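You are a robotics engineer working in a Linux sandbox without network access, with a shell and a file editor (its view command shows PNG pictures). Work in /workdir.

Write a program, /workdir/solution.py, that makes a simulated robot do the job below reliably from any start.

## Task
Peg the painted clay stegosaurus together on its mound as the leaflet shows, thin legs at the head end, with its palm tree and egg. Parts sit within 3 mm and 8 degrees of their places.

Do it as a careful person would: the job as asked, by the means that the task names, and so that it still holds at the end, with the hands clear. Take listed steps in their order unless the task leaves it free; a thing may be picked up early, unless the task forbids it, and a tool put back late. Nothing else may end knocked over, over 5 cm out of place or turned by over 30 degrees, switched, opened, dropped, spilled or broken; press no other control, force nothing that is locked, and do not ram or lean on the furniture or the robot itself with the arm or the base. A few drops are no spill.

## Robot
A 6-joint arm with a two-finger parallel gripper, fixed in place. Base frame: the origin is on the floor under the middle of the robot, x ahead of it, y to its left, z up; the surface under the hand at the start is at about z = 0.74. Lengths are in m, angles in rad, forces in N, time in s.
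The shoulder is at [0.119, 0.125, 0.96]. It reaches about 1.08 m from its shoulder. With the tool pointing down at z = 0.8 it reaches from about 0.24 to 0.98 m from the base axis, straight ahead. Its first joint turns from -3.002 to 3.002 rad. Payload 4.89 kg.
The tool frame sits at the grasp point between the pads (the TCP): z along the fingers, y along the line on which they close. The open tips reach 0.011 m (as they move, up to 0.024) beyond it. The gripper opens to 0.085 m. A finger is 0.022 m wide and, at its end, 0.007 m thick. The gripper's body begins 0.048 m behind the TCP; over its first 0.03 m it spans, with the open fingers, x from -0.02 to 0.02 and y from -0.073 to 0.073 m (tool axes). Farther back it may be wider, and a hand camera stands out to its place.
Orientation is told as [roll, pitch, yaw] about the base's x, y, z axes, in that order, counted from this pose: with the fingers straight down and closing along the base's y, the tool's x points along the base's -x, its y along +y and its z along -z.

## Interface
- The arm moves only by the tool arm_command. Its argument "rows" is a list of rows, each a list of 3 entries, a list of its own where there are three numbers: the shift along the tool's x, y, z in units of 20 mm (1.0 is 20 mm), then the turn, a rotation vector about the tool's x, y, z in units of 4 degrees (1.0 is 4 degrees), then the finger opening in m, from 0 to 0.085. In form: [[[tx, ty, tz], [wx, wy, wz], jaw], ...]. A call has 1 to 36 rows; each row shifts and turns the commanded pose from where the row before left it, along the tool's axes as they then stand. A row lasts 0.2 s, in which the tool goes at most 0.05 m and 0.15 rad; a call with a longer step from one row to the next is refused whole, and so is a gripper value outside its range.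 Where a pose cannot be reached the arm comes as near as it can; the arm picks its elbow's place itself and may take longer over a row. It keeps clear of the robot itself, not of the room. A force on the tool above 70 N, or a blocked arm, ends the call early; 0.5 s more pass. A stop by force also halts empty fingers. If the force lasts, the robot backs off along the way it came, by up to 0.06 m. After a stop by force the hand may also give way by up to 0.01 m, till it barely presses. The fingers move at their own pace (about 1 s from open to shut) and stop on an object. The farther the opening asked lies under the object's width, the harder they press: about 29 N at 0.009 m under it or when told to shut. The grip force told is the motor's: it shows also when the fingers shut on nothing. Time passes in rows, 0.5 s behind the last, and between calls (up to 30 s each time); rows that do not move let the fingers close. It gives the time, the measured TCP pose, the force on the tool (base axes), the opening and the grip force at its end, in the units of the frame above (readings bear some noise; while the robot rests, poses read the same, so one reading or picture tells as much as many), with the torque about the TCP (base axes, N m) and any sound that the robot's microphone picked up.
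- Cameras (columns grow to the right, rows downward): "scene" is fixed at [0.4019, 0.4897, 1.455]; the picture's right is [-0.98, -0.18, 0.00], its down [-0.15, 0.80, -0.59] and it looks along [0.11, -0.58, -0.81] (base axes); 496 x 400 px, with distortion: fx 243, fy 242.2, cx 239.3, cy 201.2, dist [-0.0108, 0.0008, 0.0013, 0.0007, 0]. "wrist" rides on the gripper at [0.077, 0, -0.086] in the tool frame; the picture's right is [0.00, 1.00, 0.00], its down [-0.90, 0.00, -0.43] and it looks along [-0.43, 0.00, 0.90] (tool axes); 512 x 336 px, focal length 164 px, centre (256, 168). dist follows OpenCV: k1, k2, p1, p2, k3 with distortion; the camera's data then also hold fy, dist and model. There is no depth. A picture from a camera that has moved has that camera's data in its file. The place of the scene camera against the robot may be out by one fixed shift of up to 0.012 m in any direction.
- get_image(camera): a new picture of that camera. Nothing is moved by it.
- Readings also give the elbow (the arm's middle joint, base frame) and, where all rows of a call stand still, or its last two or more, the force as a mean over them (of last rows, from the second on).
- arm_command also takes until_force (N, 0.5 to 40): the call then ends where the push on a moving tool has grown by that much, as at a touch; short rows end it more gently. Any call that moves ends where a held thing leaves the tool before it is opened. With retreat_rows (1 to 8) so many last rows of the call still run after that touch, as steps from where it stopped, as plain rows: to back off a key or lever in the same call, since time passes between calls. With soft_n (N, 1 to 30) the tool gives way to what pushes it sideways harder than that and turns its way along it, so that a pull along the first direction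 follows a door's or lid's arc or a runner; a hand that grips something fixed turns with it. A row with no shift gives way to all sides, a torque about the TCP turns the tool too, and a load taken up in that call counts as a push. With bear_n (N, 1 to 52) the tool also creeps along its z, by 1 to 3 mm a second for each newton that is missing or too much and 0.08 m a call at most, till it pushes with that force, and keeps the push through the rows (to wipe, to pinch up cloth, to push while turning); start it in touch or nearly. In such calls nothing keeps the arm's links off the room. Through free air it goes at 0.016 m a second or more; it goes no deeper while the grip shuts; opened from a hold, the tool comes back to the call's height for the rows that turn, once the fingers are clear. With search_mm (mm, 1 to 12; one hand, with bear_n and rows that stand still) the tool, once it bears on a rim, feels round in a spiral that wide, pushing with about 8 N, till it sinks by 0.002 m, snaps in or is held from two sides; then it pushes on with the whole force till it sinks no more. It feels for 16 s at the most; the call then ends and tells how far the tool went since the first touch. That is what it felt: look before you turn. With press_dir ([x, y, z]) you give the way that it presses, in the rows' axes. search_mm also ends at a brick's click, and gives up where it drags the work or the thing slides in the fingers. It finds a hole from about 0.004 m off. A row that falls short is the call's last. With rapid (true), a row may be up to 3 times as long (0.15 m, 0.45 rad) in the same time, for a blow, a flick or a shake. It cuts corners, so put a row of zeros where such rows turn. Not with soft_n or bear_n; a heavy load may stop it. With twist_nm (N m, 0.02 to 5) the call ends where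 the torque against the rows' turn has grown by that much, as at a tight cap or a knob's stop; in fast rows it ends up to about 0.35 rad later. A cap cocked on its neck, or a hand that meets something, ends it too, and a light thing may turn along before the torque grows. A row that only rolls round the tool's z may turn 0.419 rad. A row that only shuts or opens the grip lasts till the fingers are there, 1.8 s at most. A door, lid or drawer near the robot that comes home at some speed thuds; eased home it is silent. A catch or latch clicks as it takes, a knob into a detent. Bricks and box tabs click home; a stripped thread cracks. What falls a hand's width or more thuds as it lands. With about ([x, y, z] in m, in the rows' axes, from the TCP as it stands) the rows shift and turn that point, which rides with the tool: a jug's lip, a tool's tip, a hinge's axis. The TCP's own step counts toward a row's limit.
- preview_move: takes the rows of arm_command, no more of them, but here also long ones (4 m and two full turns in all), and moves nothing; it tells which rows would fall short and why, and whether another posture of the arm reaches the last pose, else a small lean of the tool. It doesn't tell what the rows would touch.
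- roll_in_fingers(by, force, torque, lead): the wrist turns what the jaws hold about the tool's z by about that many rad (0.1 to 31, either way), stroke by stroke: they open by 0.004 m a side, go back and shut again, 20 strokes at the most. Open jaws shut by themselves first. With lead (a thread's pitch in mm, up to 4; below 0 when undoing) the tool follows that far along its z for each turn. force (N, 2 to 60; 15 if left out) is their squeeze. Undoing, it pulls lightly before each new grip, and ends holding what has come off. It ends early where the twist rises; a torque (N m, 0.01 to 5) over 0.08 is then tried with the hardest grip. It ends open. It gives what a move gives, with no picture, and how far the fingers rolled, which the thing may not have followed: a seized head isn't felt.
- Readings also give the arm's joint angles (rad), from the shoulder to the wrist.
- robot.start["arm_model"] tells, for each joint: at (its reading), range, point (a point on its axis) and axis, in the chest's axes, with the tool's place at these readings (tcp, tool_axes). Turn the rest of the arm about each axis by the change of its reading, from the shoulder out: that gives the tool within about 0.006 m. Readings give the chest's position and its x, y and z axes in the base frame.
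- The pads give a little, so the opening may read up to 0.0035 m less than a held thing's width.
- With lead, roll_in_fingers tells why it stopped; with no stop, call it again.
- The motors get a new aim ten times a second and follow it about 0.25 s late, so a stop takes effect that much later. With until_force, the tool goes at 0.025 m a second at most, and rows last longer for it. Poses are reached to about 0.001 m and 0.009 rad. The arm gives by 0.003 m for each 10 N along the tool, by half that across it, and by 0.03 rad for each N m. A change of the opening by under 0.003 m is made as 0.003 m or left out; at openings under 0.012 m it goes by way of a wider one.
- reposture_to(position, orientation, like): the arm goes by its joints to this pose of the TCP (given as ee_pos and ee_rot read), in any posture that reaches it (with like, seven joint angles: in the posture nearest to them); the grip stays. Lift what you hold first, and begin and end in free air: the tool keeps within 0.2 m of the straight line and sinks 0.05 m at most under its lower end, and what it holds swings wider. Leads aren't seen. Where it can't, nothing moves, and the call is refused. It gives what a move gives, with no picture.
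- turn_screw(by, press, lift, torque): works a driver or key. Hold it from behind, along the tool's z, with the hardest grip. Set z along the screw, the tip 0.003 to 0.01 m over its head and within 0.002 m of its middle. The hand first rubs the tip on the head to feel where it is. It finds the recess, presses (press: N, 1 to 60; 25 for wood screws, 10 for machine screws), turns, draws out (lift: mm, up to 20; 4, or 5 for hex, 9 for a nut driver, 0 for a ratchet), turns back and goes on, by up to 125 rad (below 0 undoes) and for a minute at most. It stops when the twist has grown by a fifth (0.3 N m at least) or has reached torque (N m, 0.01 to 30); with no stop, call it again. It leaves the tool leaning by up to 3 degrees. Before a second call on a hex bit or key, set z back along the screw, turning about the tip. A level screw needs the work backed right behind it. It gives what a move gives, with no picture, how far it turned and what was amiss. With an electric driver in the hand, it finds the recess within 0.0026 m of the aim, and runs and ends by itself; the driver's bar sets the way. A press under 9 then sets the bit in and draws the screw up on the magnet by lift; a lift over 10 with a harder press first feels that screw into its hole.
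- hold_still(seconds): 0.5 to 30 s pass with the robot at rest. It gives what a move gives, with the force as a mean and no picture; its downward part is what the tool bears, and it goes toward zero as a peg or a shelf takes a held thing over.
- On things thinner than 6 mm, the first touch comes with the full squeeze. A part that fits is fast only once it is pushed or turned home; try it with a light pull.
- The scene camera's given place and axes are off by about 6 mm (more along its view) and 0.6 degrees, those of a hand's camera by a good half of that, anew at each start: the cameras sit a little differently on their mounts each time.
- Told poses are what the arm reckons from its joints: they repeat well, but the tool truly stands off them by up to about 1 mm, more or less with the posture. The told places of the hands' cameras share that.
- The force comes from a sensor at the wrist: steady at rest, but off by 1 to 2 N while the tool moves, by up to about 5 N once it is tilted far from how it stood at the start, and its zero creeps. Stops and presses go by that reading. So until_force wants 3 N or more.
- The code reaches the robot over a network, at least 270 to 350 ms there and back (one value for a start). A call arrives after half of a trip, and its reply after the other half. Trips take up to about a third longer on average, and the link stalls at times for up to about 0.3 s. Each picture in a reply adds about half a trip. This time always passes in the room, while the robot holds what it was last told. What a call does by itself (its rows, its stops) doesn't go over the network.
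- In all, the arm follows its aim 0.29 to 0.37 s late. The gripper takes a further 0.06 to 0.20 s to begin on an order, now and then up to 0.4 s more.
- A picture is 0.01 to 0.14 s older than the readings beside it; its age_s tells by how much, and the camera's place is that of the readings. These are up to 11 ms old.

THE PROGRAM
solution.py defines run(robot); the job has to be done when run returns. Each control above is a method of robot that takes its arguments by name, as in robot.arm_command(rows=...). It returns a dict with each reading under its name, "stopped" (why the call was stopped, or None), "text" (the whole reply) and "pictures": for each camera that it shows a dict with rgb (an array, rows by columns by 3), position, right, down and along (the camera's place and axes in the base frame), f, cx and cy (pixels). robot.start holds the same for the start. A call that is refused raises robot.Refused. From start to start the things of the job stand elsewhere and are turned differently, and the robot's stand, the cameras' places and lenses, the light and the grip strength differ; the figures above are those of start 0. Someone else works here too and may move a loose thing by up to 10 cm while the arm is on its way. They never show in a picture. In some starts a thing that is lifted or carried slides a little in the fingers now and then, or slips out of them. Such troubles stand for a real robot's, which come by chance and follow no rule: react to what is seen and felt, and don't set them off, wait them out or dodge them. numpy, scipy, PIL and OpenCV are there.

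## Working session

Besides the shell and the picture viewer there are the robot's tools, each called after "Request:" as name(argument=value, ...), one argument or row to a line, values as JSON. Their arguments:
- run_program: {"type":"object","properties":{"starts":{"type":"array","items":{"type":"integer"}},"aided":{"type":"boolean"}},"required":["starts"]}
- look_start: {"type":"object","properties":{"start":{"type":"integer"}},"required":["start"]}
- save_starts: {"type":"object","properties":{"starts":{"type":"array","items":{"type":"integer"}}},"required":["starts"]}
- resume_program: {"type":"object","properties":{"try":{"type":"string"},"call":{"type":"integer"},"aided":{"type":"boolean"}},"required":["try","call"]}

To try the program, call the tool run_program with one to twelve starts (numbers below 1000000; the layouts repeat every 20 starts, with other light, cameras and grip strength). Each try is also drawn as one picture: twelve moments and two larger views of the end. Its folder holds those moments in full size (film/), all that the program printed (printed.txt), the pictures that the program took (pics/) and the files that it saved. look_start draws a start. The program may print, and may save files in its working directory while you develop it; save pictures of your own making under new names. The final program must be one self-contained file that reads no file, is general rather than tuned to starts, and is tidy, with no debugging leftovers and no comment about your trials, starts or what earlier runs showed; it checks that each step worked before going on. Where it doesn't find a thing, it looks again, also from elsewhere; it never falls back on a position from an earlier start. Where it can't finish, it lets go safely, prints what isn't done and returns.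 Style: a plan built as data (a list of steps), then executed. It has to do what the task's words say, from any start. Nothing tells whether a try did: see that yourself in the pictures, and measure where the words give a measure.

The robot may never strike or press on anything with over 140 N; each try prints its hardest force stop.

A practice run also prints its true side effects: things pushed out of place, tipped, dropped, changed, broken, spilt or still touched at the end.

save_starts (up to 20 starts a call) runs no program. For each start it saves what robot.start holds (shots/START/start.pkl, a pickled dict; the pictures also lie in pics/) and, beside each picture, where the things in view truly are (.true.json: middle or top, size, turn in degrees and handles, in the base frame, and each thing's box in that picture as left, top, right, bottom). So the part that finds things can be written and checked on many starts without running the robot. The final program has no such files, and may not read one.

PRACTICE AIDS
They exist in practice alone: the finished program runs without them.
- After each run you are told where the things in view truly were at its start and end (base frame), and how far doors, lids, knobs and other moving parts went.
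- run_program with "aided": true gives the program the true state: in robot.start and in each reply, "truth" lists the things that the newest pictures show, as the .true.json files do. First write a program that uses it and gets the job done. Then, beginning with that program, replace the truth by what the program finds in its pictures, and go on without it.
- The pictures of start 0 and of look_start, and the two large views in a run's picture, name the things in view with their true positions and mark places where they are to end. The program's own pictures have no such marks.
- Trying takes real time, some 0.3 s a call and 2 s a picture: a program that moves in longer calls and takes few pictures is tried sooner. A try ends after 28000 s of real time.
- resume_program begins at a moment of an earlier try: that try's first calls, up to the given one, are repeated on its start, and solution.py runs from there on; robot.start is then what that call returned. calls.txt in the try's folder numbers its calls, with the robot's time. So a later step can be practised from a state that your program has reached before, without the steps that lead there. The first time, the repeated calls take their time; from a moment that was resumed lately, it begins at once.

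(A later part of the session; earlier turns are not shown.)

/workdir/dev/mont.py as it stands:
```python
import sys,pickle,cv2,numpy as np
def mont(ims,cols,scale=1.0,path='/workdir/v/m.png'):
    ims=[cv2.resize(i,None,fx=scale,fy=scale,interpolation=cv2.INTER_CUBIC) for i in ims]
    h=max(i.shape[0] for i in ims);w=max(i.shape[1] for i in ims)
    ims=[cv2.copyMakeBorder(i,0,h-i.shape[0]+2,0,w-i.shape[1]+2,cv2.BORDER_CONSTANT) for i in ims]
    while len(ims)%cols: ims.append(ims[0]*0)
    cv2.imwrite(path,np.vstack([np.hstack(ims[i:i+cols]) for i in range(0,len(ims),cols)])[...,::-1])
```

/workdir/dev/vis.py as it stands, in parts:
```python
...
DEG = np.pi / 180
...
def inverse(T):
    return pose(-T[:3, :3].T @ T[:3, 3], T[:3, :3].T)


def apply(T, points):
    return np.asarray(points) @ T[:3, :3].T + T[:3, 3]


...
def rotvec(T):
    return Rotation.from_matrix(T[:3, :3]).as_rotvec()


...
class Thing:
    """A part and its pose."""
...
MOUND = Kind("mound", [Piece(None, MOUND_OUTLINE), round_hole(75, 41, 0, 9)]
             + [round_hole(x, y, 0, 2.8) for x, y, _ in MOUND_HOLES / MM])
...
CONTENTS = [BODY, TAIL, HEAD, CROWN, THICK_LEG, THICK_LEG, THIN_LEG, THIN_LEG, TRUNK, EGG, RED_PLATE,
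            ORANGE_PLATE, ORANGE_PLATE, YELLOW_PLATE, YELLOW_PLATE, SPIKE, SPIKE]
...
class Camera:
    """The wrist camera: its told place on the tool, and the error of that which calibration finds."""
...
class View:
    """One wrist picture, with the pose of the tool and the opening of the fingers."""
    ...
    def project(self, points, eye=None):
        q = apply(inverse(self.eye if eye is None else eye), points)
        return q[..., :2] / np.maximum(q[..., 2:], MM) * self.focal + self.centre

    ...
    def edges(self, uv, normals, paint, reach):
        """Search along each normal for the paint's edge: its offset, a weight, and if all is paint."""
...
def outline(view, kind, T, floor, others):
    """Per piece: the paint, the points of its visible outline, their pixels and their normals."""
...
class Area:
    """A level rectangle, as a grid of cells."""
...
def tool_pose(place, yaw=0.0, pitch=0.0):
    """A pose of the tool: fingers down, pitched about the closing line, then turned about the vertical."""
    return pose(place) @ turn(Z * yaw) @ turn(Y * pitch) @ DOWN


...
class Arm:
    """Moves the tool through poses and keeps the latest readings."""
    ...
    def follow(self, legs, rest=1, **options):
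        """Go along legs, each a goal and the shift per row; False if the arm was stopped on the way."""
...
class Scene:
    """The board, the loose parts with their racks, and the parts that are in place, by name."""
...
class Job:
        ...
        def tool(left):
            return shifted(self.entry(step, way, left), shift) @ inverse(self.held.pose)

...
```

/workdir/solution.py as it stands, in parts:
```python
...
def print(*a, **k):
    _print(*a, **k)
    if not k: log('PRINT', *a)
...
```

```bash
cd /workdir; grep -v "'find'" runs/007_start0/log.txt | cut -c1-220 | head -150
```

```text
   2.6 survey/find_board [ 650.6  100.  1060.2] yaw 0 lean [0. 0.] e [0.6 0.  0.2] F [ 0.3 -0.4  0.2] w 85.2  
   2.6 look 0 
   8.3 scan/travel [ 715.2 -178.8  941.9] yaw 0 lean [0. 0.] e [-0.  -0.6 -0.1] F [-0.2 -0.4  0.4] w 85.2  
   8.3 look 1 
  11.4 scan/travel [715.2 -28.8 941.8] yaw 0 lean [0. 0.] e [-0.   0.4 -0.2] F [ 0.  -0.6  0.1] w 85.2  
  11.4 look 2 
  14.6 scan/travel [714.9 119.7 941.6] yaw 0 lean [0. 0.] e [-0.3 -0.1 -0.4] F [-0.3 -0.4 -0.5] w 85.2  
  14.6 look 3 
  17.7 scan/travel [714.6 268.4 942.2] yaw 0 lean [0. 0.] e [-0.6 -0.4  0.2] F [-0.1 -0.7  0. ] w 85.2  
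  17.7 look 4 
  20.9 scan/travel [716.3 418.3 942.2] yaw 0 lean [0. 0.] e [1.1 0.5 0.2] F [-0.1 -0.5 -0.2] w 85.2  
  20.9 look 5 
  31.8 look_at/travel [739.8 145.  823.2] yaw 90 lean [-0.2  0.2] e [-0.5 -0.8  0.5] F [-0.1 -0.4  0.3] w 85.2  
  31.8 look 6 
  35.6 look_at/travel [740.7 106.5 884. ] yaw 90 lean [  0.5 -20. ] e [ 0.4 -0.2 -0.6] F [-0.8  0.6  1.2] w 85.2  
  35.6 look 7 
  41.0 look_at/travel [724.6 121.4 865.4] yaw -0 lean [  0.1 -25.3] e [-0.3  0.6  0.6] F [-0.2 -0.3  2.1] w 85.2  
  41.0 look 8 
  44.7 look_at/travel [765.8 120.9 822.4] yaw 0 lean [ 0.1 -0.1] e [ 0.5  0.1 -0.3] F [0.2 0.  0.2] w 85.2  
  44.7 look 9 
  50.5 look_at/travel [740.4 135.  884.7] yaw -90 lean [ -0.4 -19.9] e [0.1 0.  0.1] F [ 1.  -1.3 -1.3] w 85.2  
  50.5 look 10 
  54.4 look_at/travel [740.4  95.7 822.5] yaw -90 lean [ 0.1 -0. ] e [ 0.1 -0.1 -0.2] F [ 0.  -0.4  0.2] w 85.2  
  54.4 look 11 
calibrated [738.6 120.2 772.3] rv[ 0.  0. 90.] 0.047018256442470374 [-1.4 -0.1 -0.6] rv[0.3 0.2 0. ] tint [-0.01  0.01]
===== front right leg cpu 11.0
   way [ 0.   0.  41.9] rv[0. 0. 0.] spin -90 skew 0
  65.5 pick/travel [577.8 124.5 846.2] yaw 0 lean [ 0.  -0.2] e [-0.8 -0.8  0.1] F [ 0.1 -0.3 -0.2] w 34.8  
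  65.5 look 12 TRUTH thin green leg [0.578, 0.125, 0.782] yaw -90.0 tilt 0
   fit ['remeasure', 'measure'] thin leg  v [12] sup 0.87 n 45 err 0.29 d [ 0.26 -0.12 -0.04] [-0. -0.  0.] at [578.9 125.2 782.1] hd 0.0
  70.3 pick/feel [579.7 125.  795.3] yaw 0 lean [-0.1  0.3] e [ 0.8 -0.2 -0.7] F [ 0.1 -0.4 -0.1] w 34.4  
  70.3 look 13 TRUTH thin green leg [0.578, 0.125, 0.782] yaw -90.0 tilt 0
   fit ['remeasure', 'measure'] thin leg  v [12, 13] sup 0.92 n 106 err 0.27 d [ 0.04  0.07 -0.05] [ 0. -0.  0.] at [578.9 125.2 782.1] hd 0.0
  72.2 pick/settle [578.6 125.  795.4] yaw 0 lean [ 0.  -0.2] e [-0.3 -0.2 -0.6] F [ 0.2 -0.8  0.2] w 34.4  
  73.7 pick/settle [578.6 125.9 796.3] yaw 0 lean [ 0.  -0.2] e [-0.3  0.7  0.3] F [ 0.1 -0.5  0.1] w 34.8  
  75.1 pick/settle [579.1 124.9 796.5] yaw 0 lean [-0.1  0.3] e [ 0.2 -0.3  0.5] F [ 0.4 -0.5 -0.3] w 34.8  
  76.7 pick/grip [579.  125.  796.5] yaw 0 lean [-0.1  0.3] e  F [-0.1 -0.5  0. ] w 19.6  
  80.9 place/travel [754.6 149.5 828.6] yaw 0 lean [-0.1  0.3] e [ 0.3 -0.7 -0.1] F [ 0.1 -0.6 -0.4] w 19.6  
  80.9 look 14 TRUTH thin green leg [0.754, 0.15, 0.814] yaw -90.0 tilt 0
   fit ['place', 'sight'] thin leg hand v [14] sup 0.80 n 59 err 0.36 d [0.17 0.24 0.23] [ 0.1  0.8 -0. ] at [ 0.3  0.2 14.6] hd -179.9
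   fit ['place', 'sight'] mound  v [14] sup 0.62 n 105 err 0.24 d [ 0.19 -0.2   0.  ] [-0. -0.  0.] at [738.8 120.  762.3] hd 90.0
  83.5 push_in/feel [754.5 149.4 817.3] yaw 0 lean [ 0.1 -0.8] e [ 0.  -0.3  0.4] F [ 0.1 -0.8 -0.2] w 19.6  
  85.0 push_in/settle [754.6 149.4 817.1] yaw 0 lean [ 0.  -0.3] e [ 0.1 -0.3  0.2] F [0.1 0.1 0.1] w 19.6  
  86.4 push_in/settle [754.4 150.6 817.1] yaw 0 lean [ 0.  -0.3] e [-0.1  0.9  0.2] F [-0.2 -0.2  0.2] w 19.6  
  87.8 push_in/settle [754.8 149.2 817. ] yaw 0 lean [ 0.  -0.3] e [ 0.3 -0.5  0.1] F [-0.2 -0.3 -0.1] w 19.6  
  89.7 push_in/feel [754.  149.4 813. ] yaw 0 lean [ 0.1 -0.8] e [-0.5 -0.3  2.6] F [-0.1 -0.2 -0.4] w 19.6 STOP stopped in row 4: the force on the tool changed by as much a 
  91.9 place/push_in [754.7 149.7 829.2] yaw 0 lean [ 0.  -0.3] e [ 0.2 -0.   0.3] F [ 0.1 -0.3 -0.9] w 19.6  
  91.9 look 15 TRUTH thin green leg [0.754, 0.15, 0.815] yaw -90.0 tilt 0
   fit ['place', 'sight'] thin leg hand v [15] sup 0.83 n 58 err 0.41 d [-0.07  0.08  0.11] [ 0.   0.7 -0. ] at [ 0.3  0.3 14.7] hd -179.9
   fit ['place', 'sight'] mound  v [15] sup 0.61 n 105 err 0.24 d [-0.36  0.25 -0.  ] [0. 0. 0.] at [738.4 120.2 762.3] hd 90.0
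  94.5 push_in/feel [753.8 150.6 817.3] yaw 0 lean [-0.2 -1.2] e [-0.1  0.7  0.3] F [ 0.4 -0.4  0.1] w 19.6  
  95.9 push_in/settle [754.  149.5 817.1] yaw 0 lean [-0.2 -1.2] e [ 0.1 -0.4  0.1] F [ 0.1 -0.1  0.3] w 19.6  
  97.3 push_in/settle [754.2 149.4 816. ] yaw 0 lean [ 0.3 -1.1] e [ 0.3 -0.5 -1. ] F [-0.1  0.   0.3] w 19.6  
  98.7 push_in/settle [753.9 150.4 817.2] yaw 0 lean [ 0.3 -1.1] e [-0.   0.5  0.2] F [0.1 0.  0.3] w 19.6  
 100.5 push_in/feel [753.9 149.6 811.1] yaw 0 lean [-0.1 -1.2] e [-0.  -0.3  0.6] F [-0.7  0.8  0.2] w 19.6  
 102.5 push_in/feel [753.9 149.8 802.6] yaw 0 lean [-0.2 -1.2] e [-0.  -0.1  1.1] F [0.1 0.1 0.4] w 19.6 STOP stopped in row 4: the force on the tool changed by as much a 
 104.0 place/grip [753.9 149.7 802.6] yaw 0 lean [-0.2 -1.2] e  F [-0.1  0.1  0.2] w 28.4  
 106.4 carry_out/place [753.6 150.5 852.6] yaw 0 lean [-0.2 -1.2] e [-0.3  0.8  0.1] F [-0.1 -0.1 -0.2] w 28.4  
 106.4 look 16 TRUTH thin green leg [0.753, 0.15, 0.788] yaw -90.0 tilt 0
   fit ['place', 'sits'] thin leg  v [16] sup 0.87 n 45 err 0.23 d [ 0.56 -0.49 -0.16] [-0.  -0.9 -0. ] at [754.5 149.7 788.1] hd 0.0
===== hind right leg cpu 11.7
   way [ 0.   0.  41.6] rv[0. 0. 0.] spin -90 skew 0
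 110.4 pick/travel [577.8  76.3 845.5] yaw -0 lean [-0.3 -0.1] e [-0.5  1.  -0.3] F [0.3 0.  0.2] w 41.6  
 110.4 look 17 TRUTH thick green leg [0.578, 0.075, 0.782] yaw -90.0 tilt 0
   fit ['remeasure', 'measure'] thick leg  v [17] sup 0.96 n 54 err 0.32 d [ 0.2  -0.18 -0.04] [-0. -0.  0.] at [578.5  75.1 782.1] hd 0.0
 115.2 pick/feel [579.   75.1 795.4] yaw 0 lean [ 0.2 -0.1] e [ 0.5  0.  -0.3] F [-0.1 -0.2 -0.1] w 41.6  
 115.2 look 18 TRUTH thick green leg [0.578, 0.075, 0.782] yaw -90.0 tilt 0
   fit ['remeasure', 'measure'] thick leg  v [17, 18] sup 0.92 n 130 err 0.27 d [ 0.03  0.06 -0.09] [ 0. -0.  0.] at [578.6  75.1 782. ] hd 0.0
 117.2 pick/settle [577.9  75.  795.4] yaw 0 lean [ 0.2 -0.1] e [-0.7 -0.1 -0.3] F [-0.1 -0.2 -0.1] w 41.6  
 118.6 pick/settle [579.   75.2 795.5] yaw 0 lean [-0.4  0.4] e [ 0.4  0.1 -0.2] F [-0.3 -0.5 -0.2] w 41.6  
 120.0 pick/settle [579.1  75.3 795.5] yaw -0 lean [ 0.1 -0.1] e [ 0.5  0.2 -0.2] F [ 0.  -0.7 -0.2] w 41.6  
 121.6 pick/grip [578.   75.2 795.7] yaw -0 lean [ 0.1 -0.1] e  F [ 0.  -0.5  0. ] w 26.0  
 125.7 place/travel [754.7  90.  827.4] yaw -0 lean [ 0.1 -0.2] e [ 0.3 -0.2 -0.4] F [-0.6 -0.3 -0.8] w 25.6  
 125.7 look 19 TRUTH thick green leg [0.755, 0.09, 0.814] yaw -84.0 tilt 0
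   fit ['place', 'sight'] thick leg hand v [19] sup 0.65 n 74 err 0.40 d [-0.14  0.19 -0.1 ] [ 0.1  2.  -0. ] at [ 0.5  0.2 13.4] hd 179.8
   fit ['place', 'sight'] mound  v [19] sup 0.54 n 89 err 0.27 d [0.36 0.08 0.  ] [-0. -0. -0.] at [738.8 120.3 762.3] hd 89.9
 128.7 push_in/feel [754.5  89.9 816.2] yaw -0 lean [ 0.4 -1.8] e [ 0.2 -0.2  0.5] F [ 0.  -0.1  0. ] w 25.6  
 130.1 push_in/settle [754.3  90.  816.1] yaw -0 lean [ 0.  -2.4] e [ 0.  -0.1  0.4] F [ 0.1 -0.5  0. ] w 25.6  
 131.5 push_in/settle [754.5  90.5 815. ] yaw -0 lean [ 0.4 -1.8] e [ 0.2  0.4 -0.7] F [ 0.  -0.4 -0.3] w 25.6  
 132.9 push_in/settle [754.1  89.9 815.8] yaw -0 lean [ 0.  -2.4] e [-0.2 -0.2  0.1] F [ 0.1 -0.5 -0.1] w 25.6  
 134.7 push_in/feel [754.4  89.7 813.5] yaw -0 lean [ 0.4 -1.8] e [ 0.1 -0.4  4.3] F [ 0.3 -0.5  0.3] w 25.6 STOP stopped in row 4: the force on the tool changed by as much a 
 136.7 place/push_in [754.2  90.8 828.3] yaw -0 lean [ 0.5 -2.3] e [-0.1  0.7  0.6] F [ 0.1 -0.4 -0.6] w 25.6  
 136.7 look 20 TRUTH thick green leg [0.755, 0.091, 0.814] yaw -84.0 tilt 2
   fit ['place', 'sight'] thick leg hand v [20] sup 0.70 n 74 err 0.41 d [-0.02  0.09 -0.04] [ 0.  -0.3  0. ] at [ 0.5  0.3 13.3] hd 179.8
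   fit ['place', 'sight'] mound  v [20] sup 0.56 n 94 err 0.26 d [ 0.18 -0.03  0.01] [ 0.   0.  -0.1] at [739.  120.3 762.3] hd 89.9
 139.3 push_in/feel [754.5  89.7 815.5] yaw -0 lean [-0.1 -2. ] e [ 0.1 -0.2 -0.1] F [ 0.  -0.1  0.2] w 25.6  
 140.7 push_in/settle [754.6  89.5 815.4] yaw -0 lean [ 0.4 -1.9] e [ 0.2 -0.4 -0.2] F [ 0.1 -0.5 -0.1] w 25.6  
 142.1 push_in/settle [754.2  90.6 815.1] yaw -0 lean [ 0.3 -1.3] e [-0.2  0.7 -0.5] F [-0.1 -0.3  0.1] w 25.6  
 143.6 push_in/settle [754.6  89.7 816.4] yaw -0 lean [-0.1 -2. ] e [ 0.2 -0.2  0.8] F [ 0.  -0.2 -0.3] w 25.6  
 145.3 push_in/feel [755.   89.4 813.7] yaw -0 lean [ 0.4 -1.9] e [ 0.6 -0.5  4.6] F [-0.2 -0.4  0.4] w 25.6 STOP stopped in row 4: the force on the tool changed by as much a 
 147.3 place/push_in [753.6  90.1 827.2] yaw -0 lean [ 0.4 -1.9] e [-0.8  0.2 -0.4] F [ 0.  -0.3 -0.8] w 25.6  
 147.3 look 21 TRUTH thick green leg [0.754, 0.091, 0.813] yaw -84.0 tilt 2
   fit ['place', 'sight'] thick leg hand v [21] sup 0.69 n 74 err 0.39 d [-0.05  0.01 -0.03] [ 0.  0. -0.] at [ 0.4  0.3 13.3] hd 179.8
   fit ['place', 'sight'] mound  v [21] sup 0.54 n 91 err 0.27 d [-0.25  0.11  0.  ] [-0. -0.  0.] at [738.7 120.4 762.3] hd 89.9
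 149.9 push_in/feel [753.1  90.  816.2] yaw -0 lean [ 0.4 -1.9] e [ 0.3 -0.1  0.6] F [-0.3 -0.2  0.3] w 25.6  
 151.3 push_in/settle [752.2  90.2 814.9] yaw -0 lean [-0.1 -2. ] e [-0.6  0.1 -0.7] F [ 0.1 -0.5 -0.1] w 25.6  
 152.7 push_in/settle [753.2  90.2 815.9] yaw -0 lean [ 0.3 -1.4] e [0.4 0.1 0.3] F [-0.2 -0.2  0.1] w 25.6  
 154.1 push_in/settle [753.2  90.2 815.9] yaw -0 lean [ 0.4 -1.9] e [0.4 0.1 0.3] F [-0.2 -0.2 -0.2] w 25.6  
 156.0 push_in/feel [752.1  90.1 808.6] yaw -0 lean [ 0.4 -1.9] e [-0.7  0.  -0.5] F [ 0.9 -0.1 -0.2] w 25.6  
 157.9 push_in/feel [753.3  90.1 801.9] yaw -0 lean [ 0.4 -1.9] e [0.5 0.  1.8] F [-0.3  0.1  0.7] w 25.6 STOP stopped in row 4: the force on the tool changed by as much a 
 159.4 place/grip [753.3  90.1 801.9] yaw -0 lean [ 0.4 -1.9] e  F [-0.4  0.   0.2] w 34.4  
 161.8 carry_out/place [752.7  90.  852.7] yaw -0 lean [ 0.4 -1.9] e [-0.6 -0.1  0.3] F [-0.2  0.2 -0.3] w 34.4  
 161.8 look 22 TRUTH thick green leg [0.753, 0.091, 0.788] yaw -83.0 tilt 0
   fit ['place', 'sits'] thick leg  v [22] sup 0.94 n 54 err 0.23 d [ 0.16 -0.03 -0.2 ] [ 0.2 -0.8 -0. ] at [754.3  90.4 788.1] hd -0.1
===== front left leg cpu 12.6
   way [ 0.   0.  41.9] rv[0. 0. 0.] spin -90 skew 0
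 165.6 pick/travel [579.8 226.5 845.2] yaw -0 lean [-0.4 -0.1] e [ 1.1  1.3 -0.8] F [ 0.  -0.4 -0.3] w 34.4  
 165.6 look 23 TRUTH thin green leg [0.578, 0.225, 0.782] yaw -90.0 tilt 0
   fit ['remeasure', 'measure'] thin leg  v [23] sup 0.86 n 44 err 0.27 d [-0.09 -0.03 -0.04] [-0. -0. -0.] at [578.6 225.2 782.1] hd -0.0
 170.4 pick/feel [578.1 225.3 795.3] yaw 0 lean [0.1 0.1] e [-0.5  0.1 -0.7] F [ 0.2 -0.3 -0.1] w 34.4  
 170.4 look 24 TRUTH thin green leg [0.578, 0.225, 0.782] yaw -90.0 tilt 0
   fit ['remeasure', 'measure'] thin leg  v [23, 24] sup 0.90 n 105 err 0.24 d [ 0.01 -0.03 -0.07] [ 0. -0.  0.] at [578.6 225.2 782. ] hd -0.0
 172.4 pick/settle [578.5 224.5 795.3] yaw -0 lean [0.1 0.1] e [-0.1 -0.7 -0.6] F [ 0.  -0.1  0. ] w 34.4  
 173.8 pick/settle [579.2 225.5 796.5] yaw 0 lean [-0.4  0. ] e [0.6 0.3 0.6] F [ 0.  -0.1  0. ] w 34.4  
 175.2 pick/settle [578.3 225.2 795.6] yaw 0 lean [0.1 0.1] e [-0.3  0.  -0.3] F [-0.1 -0.2 -0.7] w 34.4  
 177.1 pick/grip [578.3 225.2 795.6] yaw 0 lean [0.1 0.1] e  F [-0.2 -0.2 -0.3] w 20.0  
 181.5 place/travel [722.6 149.5 828.2] yaw 0 lean [ 0.2 -0.3] e [-0.3 -0.9  0.3] F [-0.2 -0.2 -0.2] w 20.0  
 181.5 look 25 TRUTH thin green leg [0.722, 0.15, 0.815] yaw -90.0 tilt 0
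   fit ['place', 'sight'] thin leg hand v [25] sup 0.75 n 59 err 0.51 d [-0.12  0.17 -0.15] [-0.   1.3 -0. ] at [-0.4  0.2 13.4] hd -179.8
   fit ['place', 'sight'] mound  v [25] sup 0.69 n 58 err 0.23 d [ 3.83 -0.8   0.  ] [ 0.   0.  -0.6] at [742.5 119.6 762.3] hd 89.3
 184.5 push_in/feel [726.7 149.8 815.5] yaw -0 lean [ 0.3 -0.8] e [-0.   0.2 -0.2] F [-0.2 -0.2  0. ] w 20.0  
 185.9 push_in/settle [726.5 149.8 815.6] yaw -1 lean [-0.1 -1.3] e [-0.2  0.2 -0.1] F [-0.1 -0.4  0. ] w 20.0  
 187.4 push_in/settle [726.4 150.  816.8] yaw -0 lean [-0.1 -1.3] e [-0.3  0.4  1.1] F [-0.1 -0.3  0.3] w 20.0  
 188.8 push_in/settle [726.6 148.9 815.7] yaw -1 lean [ 0.4 -1.2] e [-0.1 -0.7 -0. ] F [-0.2  0.   0. ] w 20.0  
 190.6 push_in/feel [727.4 150.1 813.6] yaw -0 lean [ 0. -1.] e [0.7 0.5 4.4] F [-0.4 -0.6  0.5] w 20.0 STOP stopped in row 4: the force on the tool changed by as much a 
 192.6 place/push_in [726.7 149.  827.6] yaw -0 lean [ 0. -1.] e [-0.  -0.6 -0.1] F [-0.1 -0.3 -0.9] w 20.0  
 192.6 look 26 TRUTH thin green leg [0.727, 0.149, 0.814] yaw -91.0 tilt 1
   fit ['place', 'sight'] thin leg hand v [26] sup 0.70 n 60 err 0.37 d [0.08 0.13 0.21] [-0.1 -0.4 -0. ] at [-0.4  0.3 13.6] hd -179.8
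   fit ['place', 'sight'] mound  v [26] sup 0.66 n 71 err 0.35 d [-0.48 -0.52 -0.01] [ 0.   0.  -0.3] at [742.1 119.1 762.3] hd 89.0
 195.2 push_in/feel [726.7 149.6 815.8] yaw -0 lean [ 0. -1.] e [ 0.1  0.5 -0.1] F [ 0.2 -0.1  0. ] w 20.0  
 196.6 push_in/settle [727.  148.4 815.8] yaw -1 lean [-0. -1.] e [ 0.4 -0.7 -0.1] F [ 0.  -0.2  0.1] w 20.0  
 198.0 push_in/settle [726.5 149.4 816.5] yaw -1 lean [ 0.2 -0.7] e [-0.1  0.3  0.6] F [-0.4  0.2 -0.1] w 20.0  
 199.4 push_in/settle [726.2 149.5 815.3] yaw -1 lean [ 0.2 -0.7] e [-0.4  0.4 -0.6] F [-0.2 -0.4  0. ] w 20.0  
 200.9 push_in/feel [726.6 148.8 813.4] yaw -1 lean [-0.3 -0.8] e [ 0.  -0.3  4. ] F [-0.3  0.   0.2] w 20.0 STOP stopped in row 2: the force on the tool changed by as much a 
 202.9 place/push_in [726.6 148.7 828.2] yaw -1 lean [-0.3 -0.8] e [ 0.  -0.4  0.3] F [-0.4 -0.5 -0.6] w 20.0  
 202.9 look 27 TRUTH thin green leg [0.726, 0.149, 0.815] yaw -91.0 tilt 0
   fit ['place', 'sight'] thin leg hand v [27] sup 0.80 n 60 err 0.37 d [-0.03  0.03  0.04] [-0.1  1.1 -0. ] at [-0.4  0.3 13.7] hd -179.8
   fit ['place', 'sight'] mound  v [27] sup 0.66 n 70 err 0.28 d [-0.35 -0.08 -0.01] [ 0.   0.  -0.3] at [741.7 119.  762.3] hd 88.7
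 205.5 push_in/feel [725.1 149.6 816.3] yaw -1 lean [ 0.4 -1.7] e [0.4 0.5 0.3] F [-0.3 -0.4 -0.2] w 20.0  
 206.9 push_in/settle [724.3 149.4 815.3] yaw -1 lean [-0.1 -1.8] e [-0.4  0.3 -0.7] F [ 0.  -0.5 -0.1] w 20.0  
 208.3 push_in/settle [724.6 148.5 816.1] yaw -1 lean [ 0.  -1.8] e [-0.1 -0.6  0.1] F [ 0.  -0.3  0.2] w 20.0  
 209.8 push_in/settle [724.9 149.7 816.2] yaw -1 lean [-0.4 -2.3] e [0.2 0.6 0.2] F [-0.2 -0.5 -0.1] w 20.0  
 211.4 push_in/feel [724.9 149.2 813.4] yaw -1 lean [ 0.2 -2. ] e [0.2 0.1 3.9] F [-0.3 -0.3  0.7] w 20.0 STOP stopped in row 4: the force on the tool changed by as much a 
 213.5 place/push_in [724.2 148.9 828.1] yaw -1 lean [ 0.1 -1.6] e [-0.5 -0.2  0.1] F [ 0.  -0.1 -0.5] w 20.0  
 213.5 look 28 TRUTH thin green leg [0.724, 0.149, 0.815] yaw -91.0 tilt 1
   fit ['place', 'sight'] thin leg hand v [28] sup 0.82 n 60 err 0.33 d [0.   0.05 0.01] [-0.1  0.3 -0. ] at [-0.3  0.4 13.7] hd -179.8
   fit ['place', 'sight'] mound  v [28] sup 0.69 n 67 err 0.30 d [-0.62 -0.3  -0.01] [ 0.   0.  -0.4] at [741.1 118.7 762.3] hd 88.3
 216.1 push_in/feel [727.3 148.5 816.2] yaw -2 lean [-0.4 -2.2] e [ 0.3 -0.3  0.2] F [-0.2 -0.2  0.1] w 20.0  
 217.5 push_in/settle [727.  149.5 816.2] yaw -1 lean [-0.4 -2.2] e [-0.   0.7  0.2] F [-0.4 -0.4  0.3] w 20.0  
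 218.9 push_in/settle [727.2 148.3 814.9] yaw -2 lean [ 0.1 -2.1] e [ 0.2 -0.5 -1.1] F [ 0.  -0.1  0. ] w 20.0  
```

```bash
cd /workdir && cp dev/vis.py solution.py && cat >> solution.py <<'E'

def run(robot):
    np.set_printoptions(precision=2, suppress=True, linewidth=200)
    a=Arm(robot); a.follow([(tool_pose((.7503,.1502,.9)),.04),(tool_pose((.7503,.1502,.85)),.01)])
    f=open('log.txt','w')
    print(list(a.reading.keys()),a.reading['text'],file=f)
    T0=a.pose; key=[k for k in a.reading if 'joint' in k][0]; q0=np.array(a.reading[key])
    for ax in (0,1,2,4,5):
        c=0
        for s in [1]*8+[-1]*5+[0]:
            v=np.zeros(6); v[ax]=s*(.25e-3/.02 if ax<3 else .15/4); c+=s*(.25 if ax<3 else .15)
            a.reading=robot.arm_command(rows=[[v[:3].tolist(),v[3:].tolist(),.085]])
            D=inverse(T0)@a.pose
            print(ax,'%.2f'%c,D[:3,3]*1e3,rotvec(D)/DEG,(np.array(a.reading[key])-q0)*1e3,file=f)
        T0=a.pose
E
```

```text
(no output)
```

Request:
run_program(
  starts=[0],
  aided=true,
)

```text
start 0: the program ran to its end; ended at 90 s after 71 calls; force stops 0; side effects: none; picture: runs/008_start0/film.png
truly, at the start (base frame, m): thin green leg middle [0.578, 0.225, 0.782], turned -90.0 degrees; thin green leg middle [0.578, 0.125, 0.782], turned -90.0 degrees; thick green leg middle [0.578, 0.075, 0.782], turned -90.0 degrees; thick green leg middle [0.578, 0.175, 0.782], turned -90.0 degrees; green dinosaur body middle [0.773, 0.365, 0.78], turned -90.0 degrees; green dinosaur head middle [0.588, 0.378, 0.765], turned -90.0 degrees; green dinosaur tail middle [0.678, 0.363, 0.764], turned -90.0 degrees; yellow back plate middle [0.583, -0.065, 0.771], turned -90.0 degrees; orange back plate middle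 [0.583, -0.185, 0.774], turned -90.0 degrees; red back plate middle [0.643, -0.065, 0.778], turned -90.0 degrees; orange back plate middle [0.583, -0.125, 0.774], turned -90.0 degrees; yellow back plate middle [0.643, -0.125, 0.771], turned -90.0 degrees; cream tail spike middle [0.643, -0.185, 0.774], turned -90.0 degrees; brown palm trunk middle [0.728, -0.065, 0.814], turned -90.0 degrees; green palm crown middle [0.793, -0.13, 0.765], turned -90.0 degrees; blue clay egg middle [0.728, -0.185, 0.772], turned -90.0 degrees
truly, at the end (base frame, m): thin green leg middle [0.578, 0.225, 0.782], turned -90.0 degrees; thin green leg middle [0.578, 0.125, 0.782], turned -90.0 degrees; thick green leg middle [0.578, 0.075, 0.782], turned -90.0 degrees; thick green leg middle [0.578, 0.175, 0.782], turned -90.0 degrees; green dinosaur body middle [0.773, 0.365, 0.78], turned -90.0 degrees; green dinosaur head middle [0.588, 0.378, 0.765], turned -90.0 degrees; green dinosaur tail middle [0.678, 0.363, 0.764], turned -90.0 degrees; red back plate middle [0.643, -0.065, 0.778], turned -90.0 degrees; brown palm trunk middle [0.728, -0.065, 0.814], turned -90.0 degrees; green palm crown middle [0.793, -0.13, 0.765], turned -90.0 degrees; blue clay egg middle [0.728, -0.185, 0.772], turned -90.0 degrees; brown clay mound middle [0.738, 0.12, 0.762], turned -90.0 degrees; figure parts board middle [0.688, 0.12, 0.753], turned -90.0 degrees; dinosaur leaflet middle [0.991, 0.217, 0.873], turned -81.0 degrees
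```

```bash
cd /workdir && cat runs/008_start0/log.txt
```

```text
['stopped', 'text', 'time', 'ee_pos', 'ee_rot', 'ft_force', 'wrist_torque', 'grip_width', 'grasp_force', 'joint angles', 'elbow', "joints allow a turn about the tool's z of", 'chest position', 'chest axes', 'truth', 'pictures'] time: 4.5
ee_pos: [0.7506, 0.15, 0.8501]
ee_rot: [0.0, 0.0, 0.0]
ft_force: [0.1, -0.3, 0.1]
wrist_torque: [0.05, 0.01, 0.02]
grip_width: 0.0852
grasp_force: 0.0
joint angles: [0.023, 0.656, 0.0, 1.464, 2.121, 1.571, 0.023]
elbow: [0.3189, 0.013, 1.297]
joints allow a turn about the tool's z of: [2.967, -2.967]
chest position: [-0.0001, -0.0, 0.96]
chest axes: [[1.0, 0.0, 0.0], [0.0, 1.0, 0.0], [0.0, 0.0, 1.0]]
0 0.25 [ 0.   0.  -0.1] [0. 0. 0.] [ 0.  0.  0. -1. -2.  0.  0.]
0 0.50 [ 0.   0.  -0.1] [0. 0. 0.] [ 0.  0.  0. -1. -2.  0.  0.]
0 0.75 [ 0.   0.  -0.1] [0. 0. 0.] [ 0.  0.  0. -1. -2.  0.  0.]
0 1.00 [ 0.   0.  -0.1] [0. 0. 0.] [ 0.  0.  0. -1. -2.  0.  0.]
0 1.25 [ 1.1 -0.3 -0.1] [0. 0. 0.] [ 0. -2.  0.  4.  0.  0.  0.]
0 1.50 [ 1.1 -0.3  0. ] [0. 0. 0.] [ 0. -2.  0.  4.  0.  0.  0.]
0 1.75 [ 1.1 -0.3  0. ] [0. 0. 0.] [ 0. -2.  0.  4.  0.  0.  0.]
0 2.00 [ 1.1 -0.3  0. ] [0. 0. 0.] [ 0. -2.  0.  4.  0.  0.  0.]
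0 1.75 [ 1.1 -0.3  0. ] [0. 0. 0.] [ 0. -2.  0.  4.  0.  0.  0.]
0 1.50 [ 1.1 -0.3  0. ] [0. 0. 0.] [ 0. -2.  0.  4.  0.  0.  0.]
0 1.25 [ 1.1 -0.3  0. ] [0. 0. 0.] [ 0. -2.  0.  4.  0.  0.  0.]
0 1.00 [ 1.1 -0.3  0. ] [0. 0. 0.] [ 0. -2.  0.  4.  0.  0.  0.]
0 0.75 [ 0.3  0.2 -0.1] [0. 0. 0.] [ 0.  0.  0. -1. -2.  0.  0.]
0 0.75 [ 0.3  0.2 -0.1] [0. 0. 0.] [ 0.  0.  0. -1. -2.  0.  0.]
1 0.25 [0. 0. 0.] [0. 0. 0.] [ 0.  0.  0. -1. -2.  0.  0.]
1 0.50 [0.  0.7 0.1] [0. 0. 0.] [ 1.  0.  0. -1. -2.  0.  1.]
1 0.75 [0.  0.7 0.1] [0. 0. 0.] [ 1.  0.  0. -1. -2.  0.  1.]
1 1.00 [0.  0.7 0.1] [0. 0. 0.] [ 1.  0.  0. -1. -2.  0.  1.]
1 1.25 [-0.1  0.7  0.1] [0. 0. 0.] [ 1.  0.  0. -1. -2.  0.  1.]
1 1.50 [-0.1  0.7  0.1] [0. 0. 0.] [ 1.  0.  0. -1. -2.  0.  1.]
1 1.75 [0.3 2.  0.2] [0. 0. 0.] [ 3.  0.  0. -1. -2.  0.  3.]
1 2.00 [0.3 2.  0.2] [0. 0. 0.] [ 3.  0.  0. -1. -2.  0.  3.]
1 1.75 [0.3 2.  0.2] [0. 0. 0.] [ 3.  0.  0. -1. -2.  0.  3.]
1 1.50 [0.3 1.9 0.2] [0. 0. 0.] [ 3.  0.  0. -1. -2.  0.  3.]
1 1.25 [0.1 0.8 0.1] [0. 0. 0.] [ 1.  0.  0. -1. -2.  0.  1.]
1 1.00 [0.2 0.9 0.1] [0. 0. 0.] [ 1.  0.  0. -1. -2.  0.  1.]
1 0.75 [0.1 0.9 0.1] [0. 0. 0.] [ 1.  0.  0. -1. -2.  0.  1.]
1 0.75 [0.2 0.9 0.1] [0. 0. 0.] [ 1.  0.  0. -1. -2.  0.  1.]
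2 0.25 [0. 0. 0.] [0. 0. 0.] [ 1.  0.  0. -1. -2.  0.  1.]
2 0.50 [0. 0. 0.] [0. 0. 0.] [ 1.  0.  0. -1. -2.  0.  1.]
2 0.75 [-0.3 -0.3  1.1] [0. 0. 0.] [1. 2. 0. 0. 1. 0. 1.]
2 1.00 [-0.3 -0.3  1. ] [0. 0. 0.] [1. 2. 0. 0. 1. 0. 1.]
2 1.25 [-0.3 -0.3  1. ] [0. 0. 0.] [1. 2. 0. 0. 1. 0. 1.]
2 1.50 [-0.3 -0.3  1. ] [0. 0. 0.] [1. 2. 0. 0. 1. 0. 1.]
2 1.75 [-0.3 -0.3  1. ] [0. 0. 0.] [1. 2. 0. 0. 1. 0. 1.]
2 2.00 [-0.2 -0.1  2.1] [0. 0. 0.] [1. 4. 0. 0. 3. 0. 1.]
2 1.75 [-0.2 -0.1  2. ] [0. 0. 0.] [1. 4. 0. 0. 3. 0. 1.]
2 1.50 [-0.3 -0.1  0.9] [0. 0. 0.] [1. 2. 0. 0. 1. 0. 1.]
2 1.25 [-0.3 -0.1  0.9] [0. 0. 0.] [1. 2. 0. 0. 1. 0. 1.]
2 1.00 [-0.3 -0.1  0.9] [0. 0. 0.] [1. 2. 0. 0. 1. 0. 1.]
2 0.75 [-0.3 -0.1  0.9] [0. 0. 0.] [1. 2. 0. 0. 1. 0. 1.]
2 0.75 [-0.3 -0.1  0.9] [0. 0. 0.] [1. 2. 0. 0. 1. 0. 1.]
4 0.15 [0. 0. 0.] [0. 0. 0.] [1. 2. 0. 0. 1. 0. 1.]
4 0.30 [0. 0. 0.] [0. 0. 0.] [1. 2. 0. 0. 1. 0. 1.]
4 0.45 [-0.1  0.   0. ] [ 0.11  0.52 -0.  ] [  1.   5.   0.  -8. -13.   2.   1.]
4 0.60 [-0.1  0.   0. ] [ 0.11  0.52 -0.  ] [  1.   5.   0.  -8. -13.   2.   1.]
4 0.75 [-0.1  0.   0. ] [ 0.11  0.52 -0.  ] [  1.   5.   0.  -8. -13.   2.   1.]
4 0.90 [-0.3  0.  -0.1] [ 0.17  1.03 -0.  ] [  3.   9.   0. -17. -27.   3.   1.]
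4 1.05 [-0.2  0.   0. ] [ 0.17  1.03 -0.  ] [  3.   9.   0. -17. -27.   3.   1.]
4 1.20 [-0.2  0.   0. ] [ 0.17  1.03 -0.  ] [  3.   9.   0. -17. -27.   3.   1.]
4 1.05 [-0.2  0.   0. ] [ 0.17  1.03 -0.  ] [  3.   9.   0. -17. -27.   3.   1.]
4 0.90 [-0.2  0.   0. ] [ 0.17  1.03 -0.  ] [  3.   9.   0. -17. -27.   3.   1.]
4 0.75 [-0.2  0.   0. ] [ 0.17  1.03 -0.  ] [  3.   9.   0. -17. -27.   3.   1.]
4 0.60 [-0.1  0.   0. ] [ 0.11  0.52 -0.  ] [  1.   5.   0.  -8. -13.   2.   1.]
4 0.45 [-0.1  0.   0. ] [ 0.11  0.52 -0.  ] [  1.   5.   0.  -8. -13.   2.   1.]
4 0.45 [-0.1  0.   0. ] [ 0.11  0.52 -0.  ] [  1.   5.   0.  -8. -13.   2.   1.]
5 0.15 [0. 0. 0.] [0. 0. 0.] [  1.   5.   0.  -8. -13.   2.   1.]
5 0.30 [ 0.  -0.1  0. ] [-0.    0.    0.52] [  1.   5.   0.  -8. -13.   2.  10.]
5 0.45 [0. 0. 0.] [-0.    0.    0.52] [  1.   5.   0.  -8. -13.   2.  10.]
5 0.60 [0. 0. 0.] [-0.    0.    0.52] [  1.   5.   0.  -8. -13.   2.  10.]
5 0.75 [0. 0. 0.] [-0.    0.    0.52] [  1.   5.   0.  -8. -13.   2.  10.]
5 0.90 [0. 0. 0.] [-0.01  0.    1.03] [  1.   5.   0.  -8. -13.   2.  19.]
5 1.05 [0. 0. 0.] [-0.01  0.    1.03] [  1.   5.   0.  -8. -13.   2.  19.]
5 1.20 [0. 0. 0.] [-0.01  0.    1.03] [  1.   5.   0.  -8. -13.   2.  19.]
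5 1.05 [ 0.  -0.1  0. ] [-0.01  0.    1.03] [  1.   5.   0.  -8. -13.   2.  19.]
5 0.90 [ 0.  -0.1  0. ] [-0.01  0.    1.03] [  1.   5.   0.  -8. -13.   2.  19.]
5 0.75 [0. 0. 0.] [-0.01  0.    1.03] [  1.   5.   0.  -8. -13.   2.  19.]
5 0.60 [0. 0. 0.] [-0.    0.    0.52] [  1.   5.   0.  -8. -13.   2.  10.]
5 0.45 [ 0.  -0.1  0. ] [-0.    0.    0.52] [  1.   5.   0.  -8. -13.   2.  10.]
5 0.45 [ 0.  -0.1  0. ] [-0.    0.    0.52] [  1.   5.   0.  -8. -13.   2.  10.]
```

```bash
cd /workdir
cat > dev/ov.py <<'E'
import pickle,sys,glob
from vis import *
import vis
from mont import mont
np.set_printoptions(precision=2,suppress=True,linewidth=200)
KINDS={k.name:k for k in CONTENTS+[MOUND]}
def load(run):
    return pickle.load(open(glob.glob('/workdir/runs/%s*/shots.pkl'%run)[0],'rb'))
def view(s,cam=None):
    m,e,t=cam or s['cam']; c=Camera(m); c.error=e; c.tint=t
    return View(s['pic'],c,s['w'])
def scene(s):
    d=s['scene']; sc=Scene(Area(*d['board'])); sc.loose=[Thing(KINDS[k],T) for k,T in d['loose']]
    sc.placed={n:Thing(KINDS[k],T) for n,(k,T) in d['placed'].items()}; return sc
def draw(v,things,centre,half=40,k=6,gain=1.0,floor=-9,others=()):
    c=np.round(v.project(np.array(centre))).astype(int); o=np.clip(c-half,0,v.size-2*half)
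    im=cv2.resize(np.clip(v.rgb[o[1]:o[1]+2*half,o[0]:o[0]+2*half]*gain,0,255).astype(np.uint8),None,fx=k,fy=k,interpolation=cv2.INTER_CUBIC)
    for t in things:
        for paint,spots,uv,n in outline(v,t.kind,t.pose,floor,[x for x in list(things)+list(others) if x is not t]):
            off,w,b=v.edges(uv,n,paint,1.2)
            for p,q,ww in zip(uv,uv+off[:,None]*n,w):
                cv2.circle(im,tuple(int(x) for x in np.round((p-o+.5)*k-.5)),1,(255,0,255),-1)
                if ww>.15: cv2.circle(im,tuple(int(x) for x in np.round((q-o+.5)*k-.5)),1,(0,255,255),-1)
    return im
E
cd dev; cat > t3.py <<'E'
from ov import *
S=load('007'); ims=[]
for i in (13,14,18,19,25):
    s=S[i]; v=view(s); sc=scene(s)
    if s['held']:
        t=Thing(KINDS[s['held'][0]],v.tool@s['held'][1]); th=[t,scene(S[12]).placed['mound']]
    else:
        t=min(sc.loose,key=lambda t:np.linalg.norm(t.middle-v.tool[:3,3])); th=[t]
    ims.append(draw(v,th,t.middle,half=45,k=6))
v=view(S[25]); m=scene(S[12]).placed['mound']; ims.append(draw(v,[m],apply(m.pose,[.075,.041,0]),half=45,k=6))
mont(ims,3,1,'/workdir/v/a.png')
E
python t3.py
```

```text
(no output)
```

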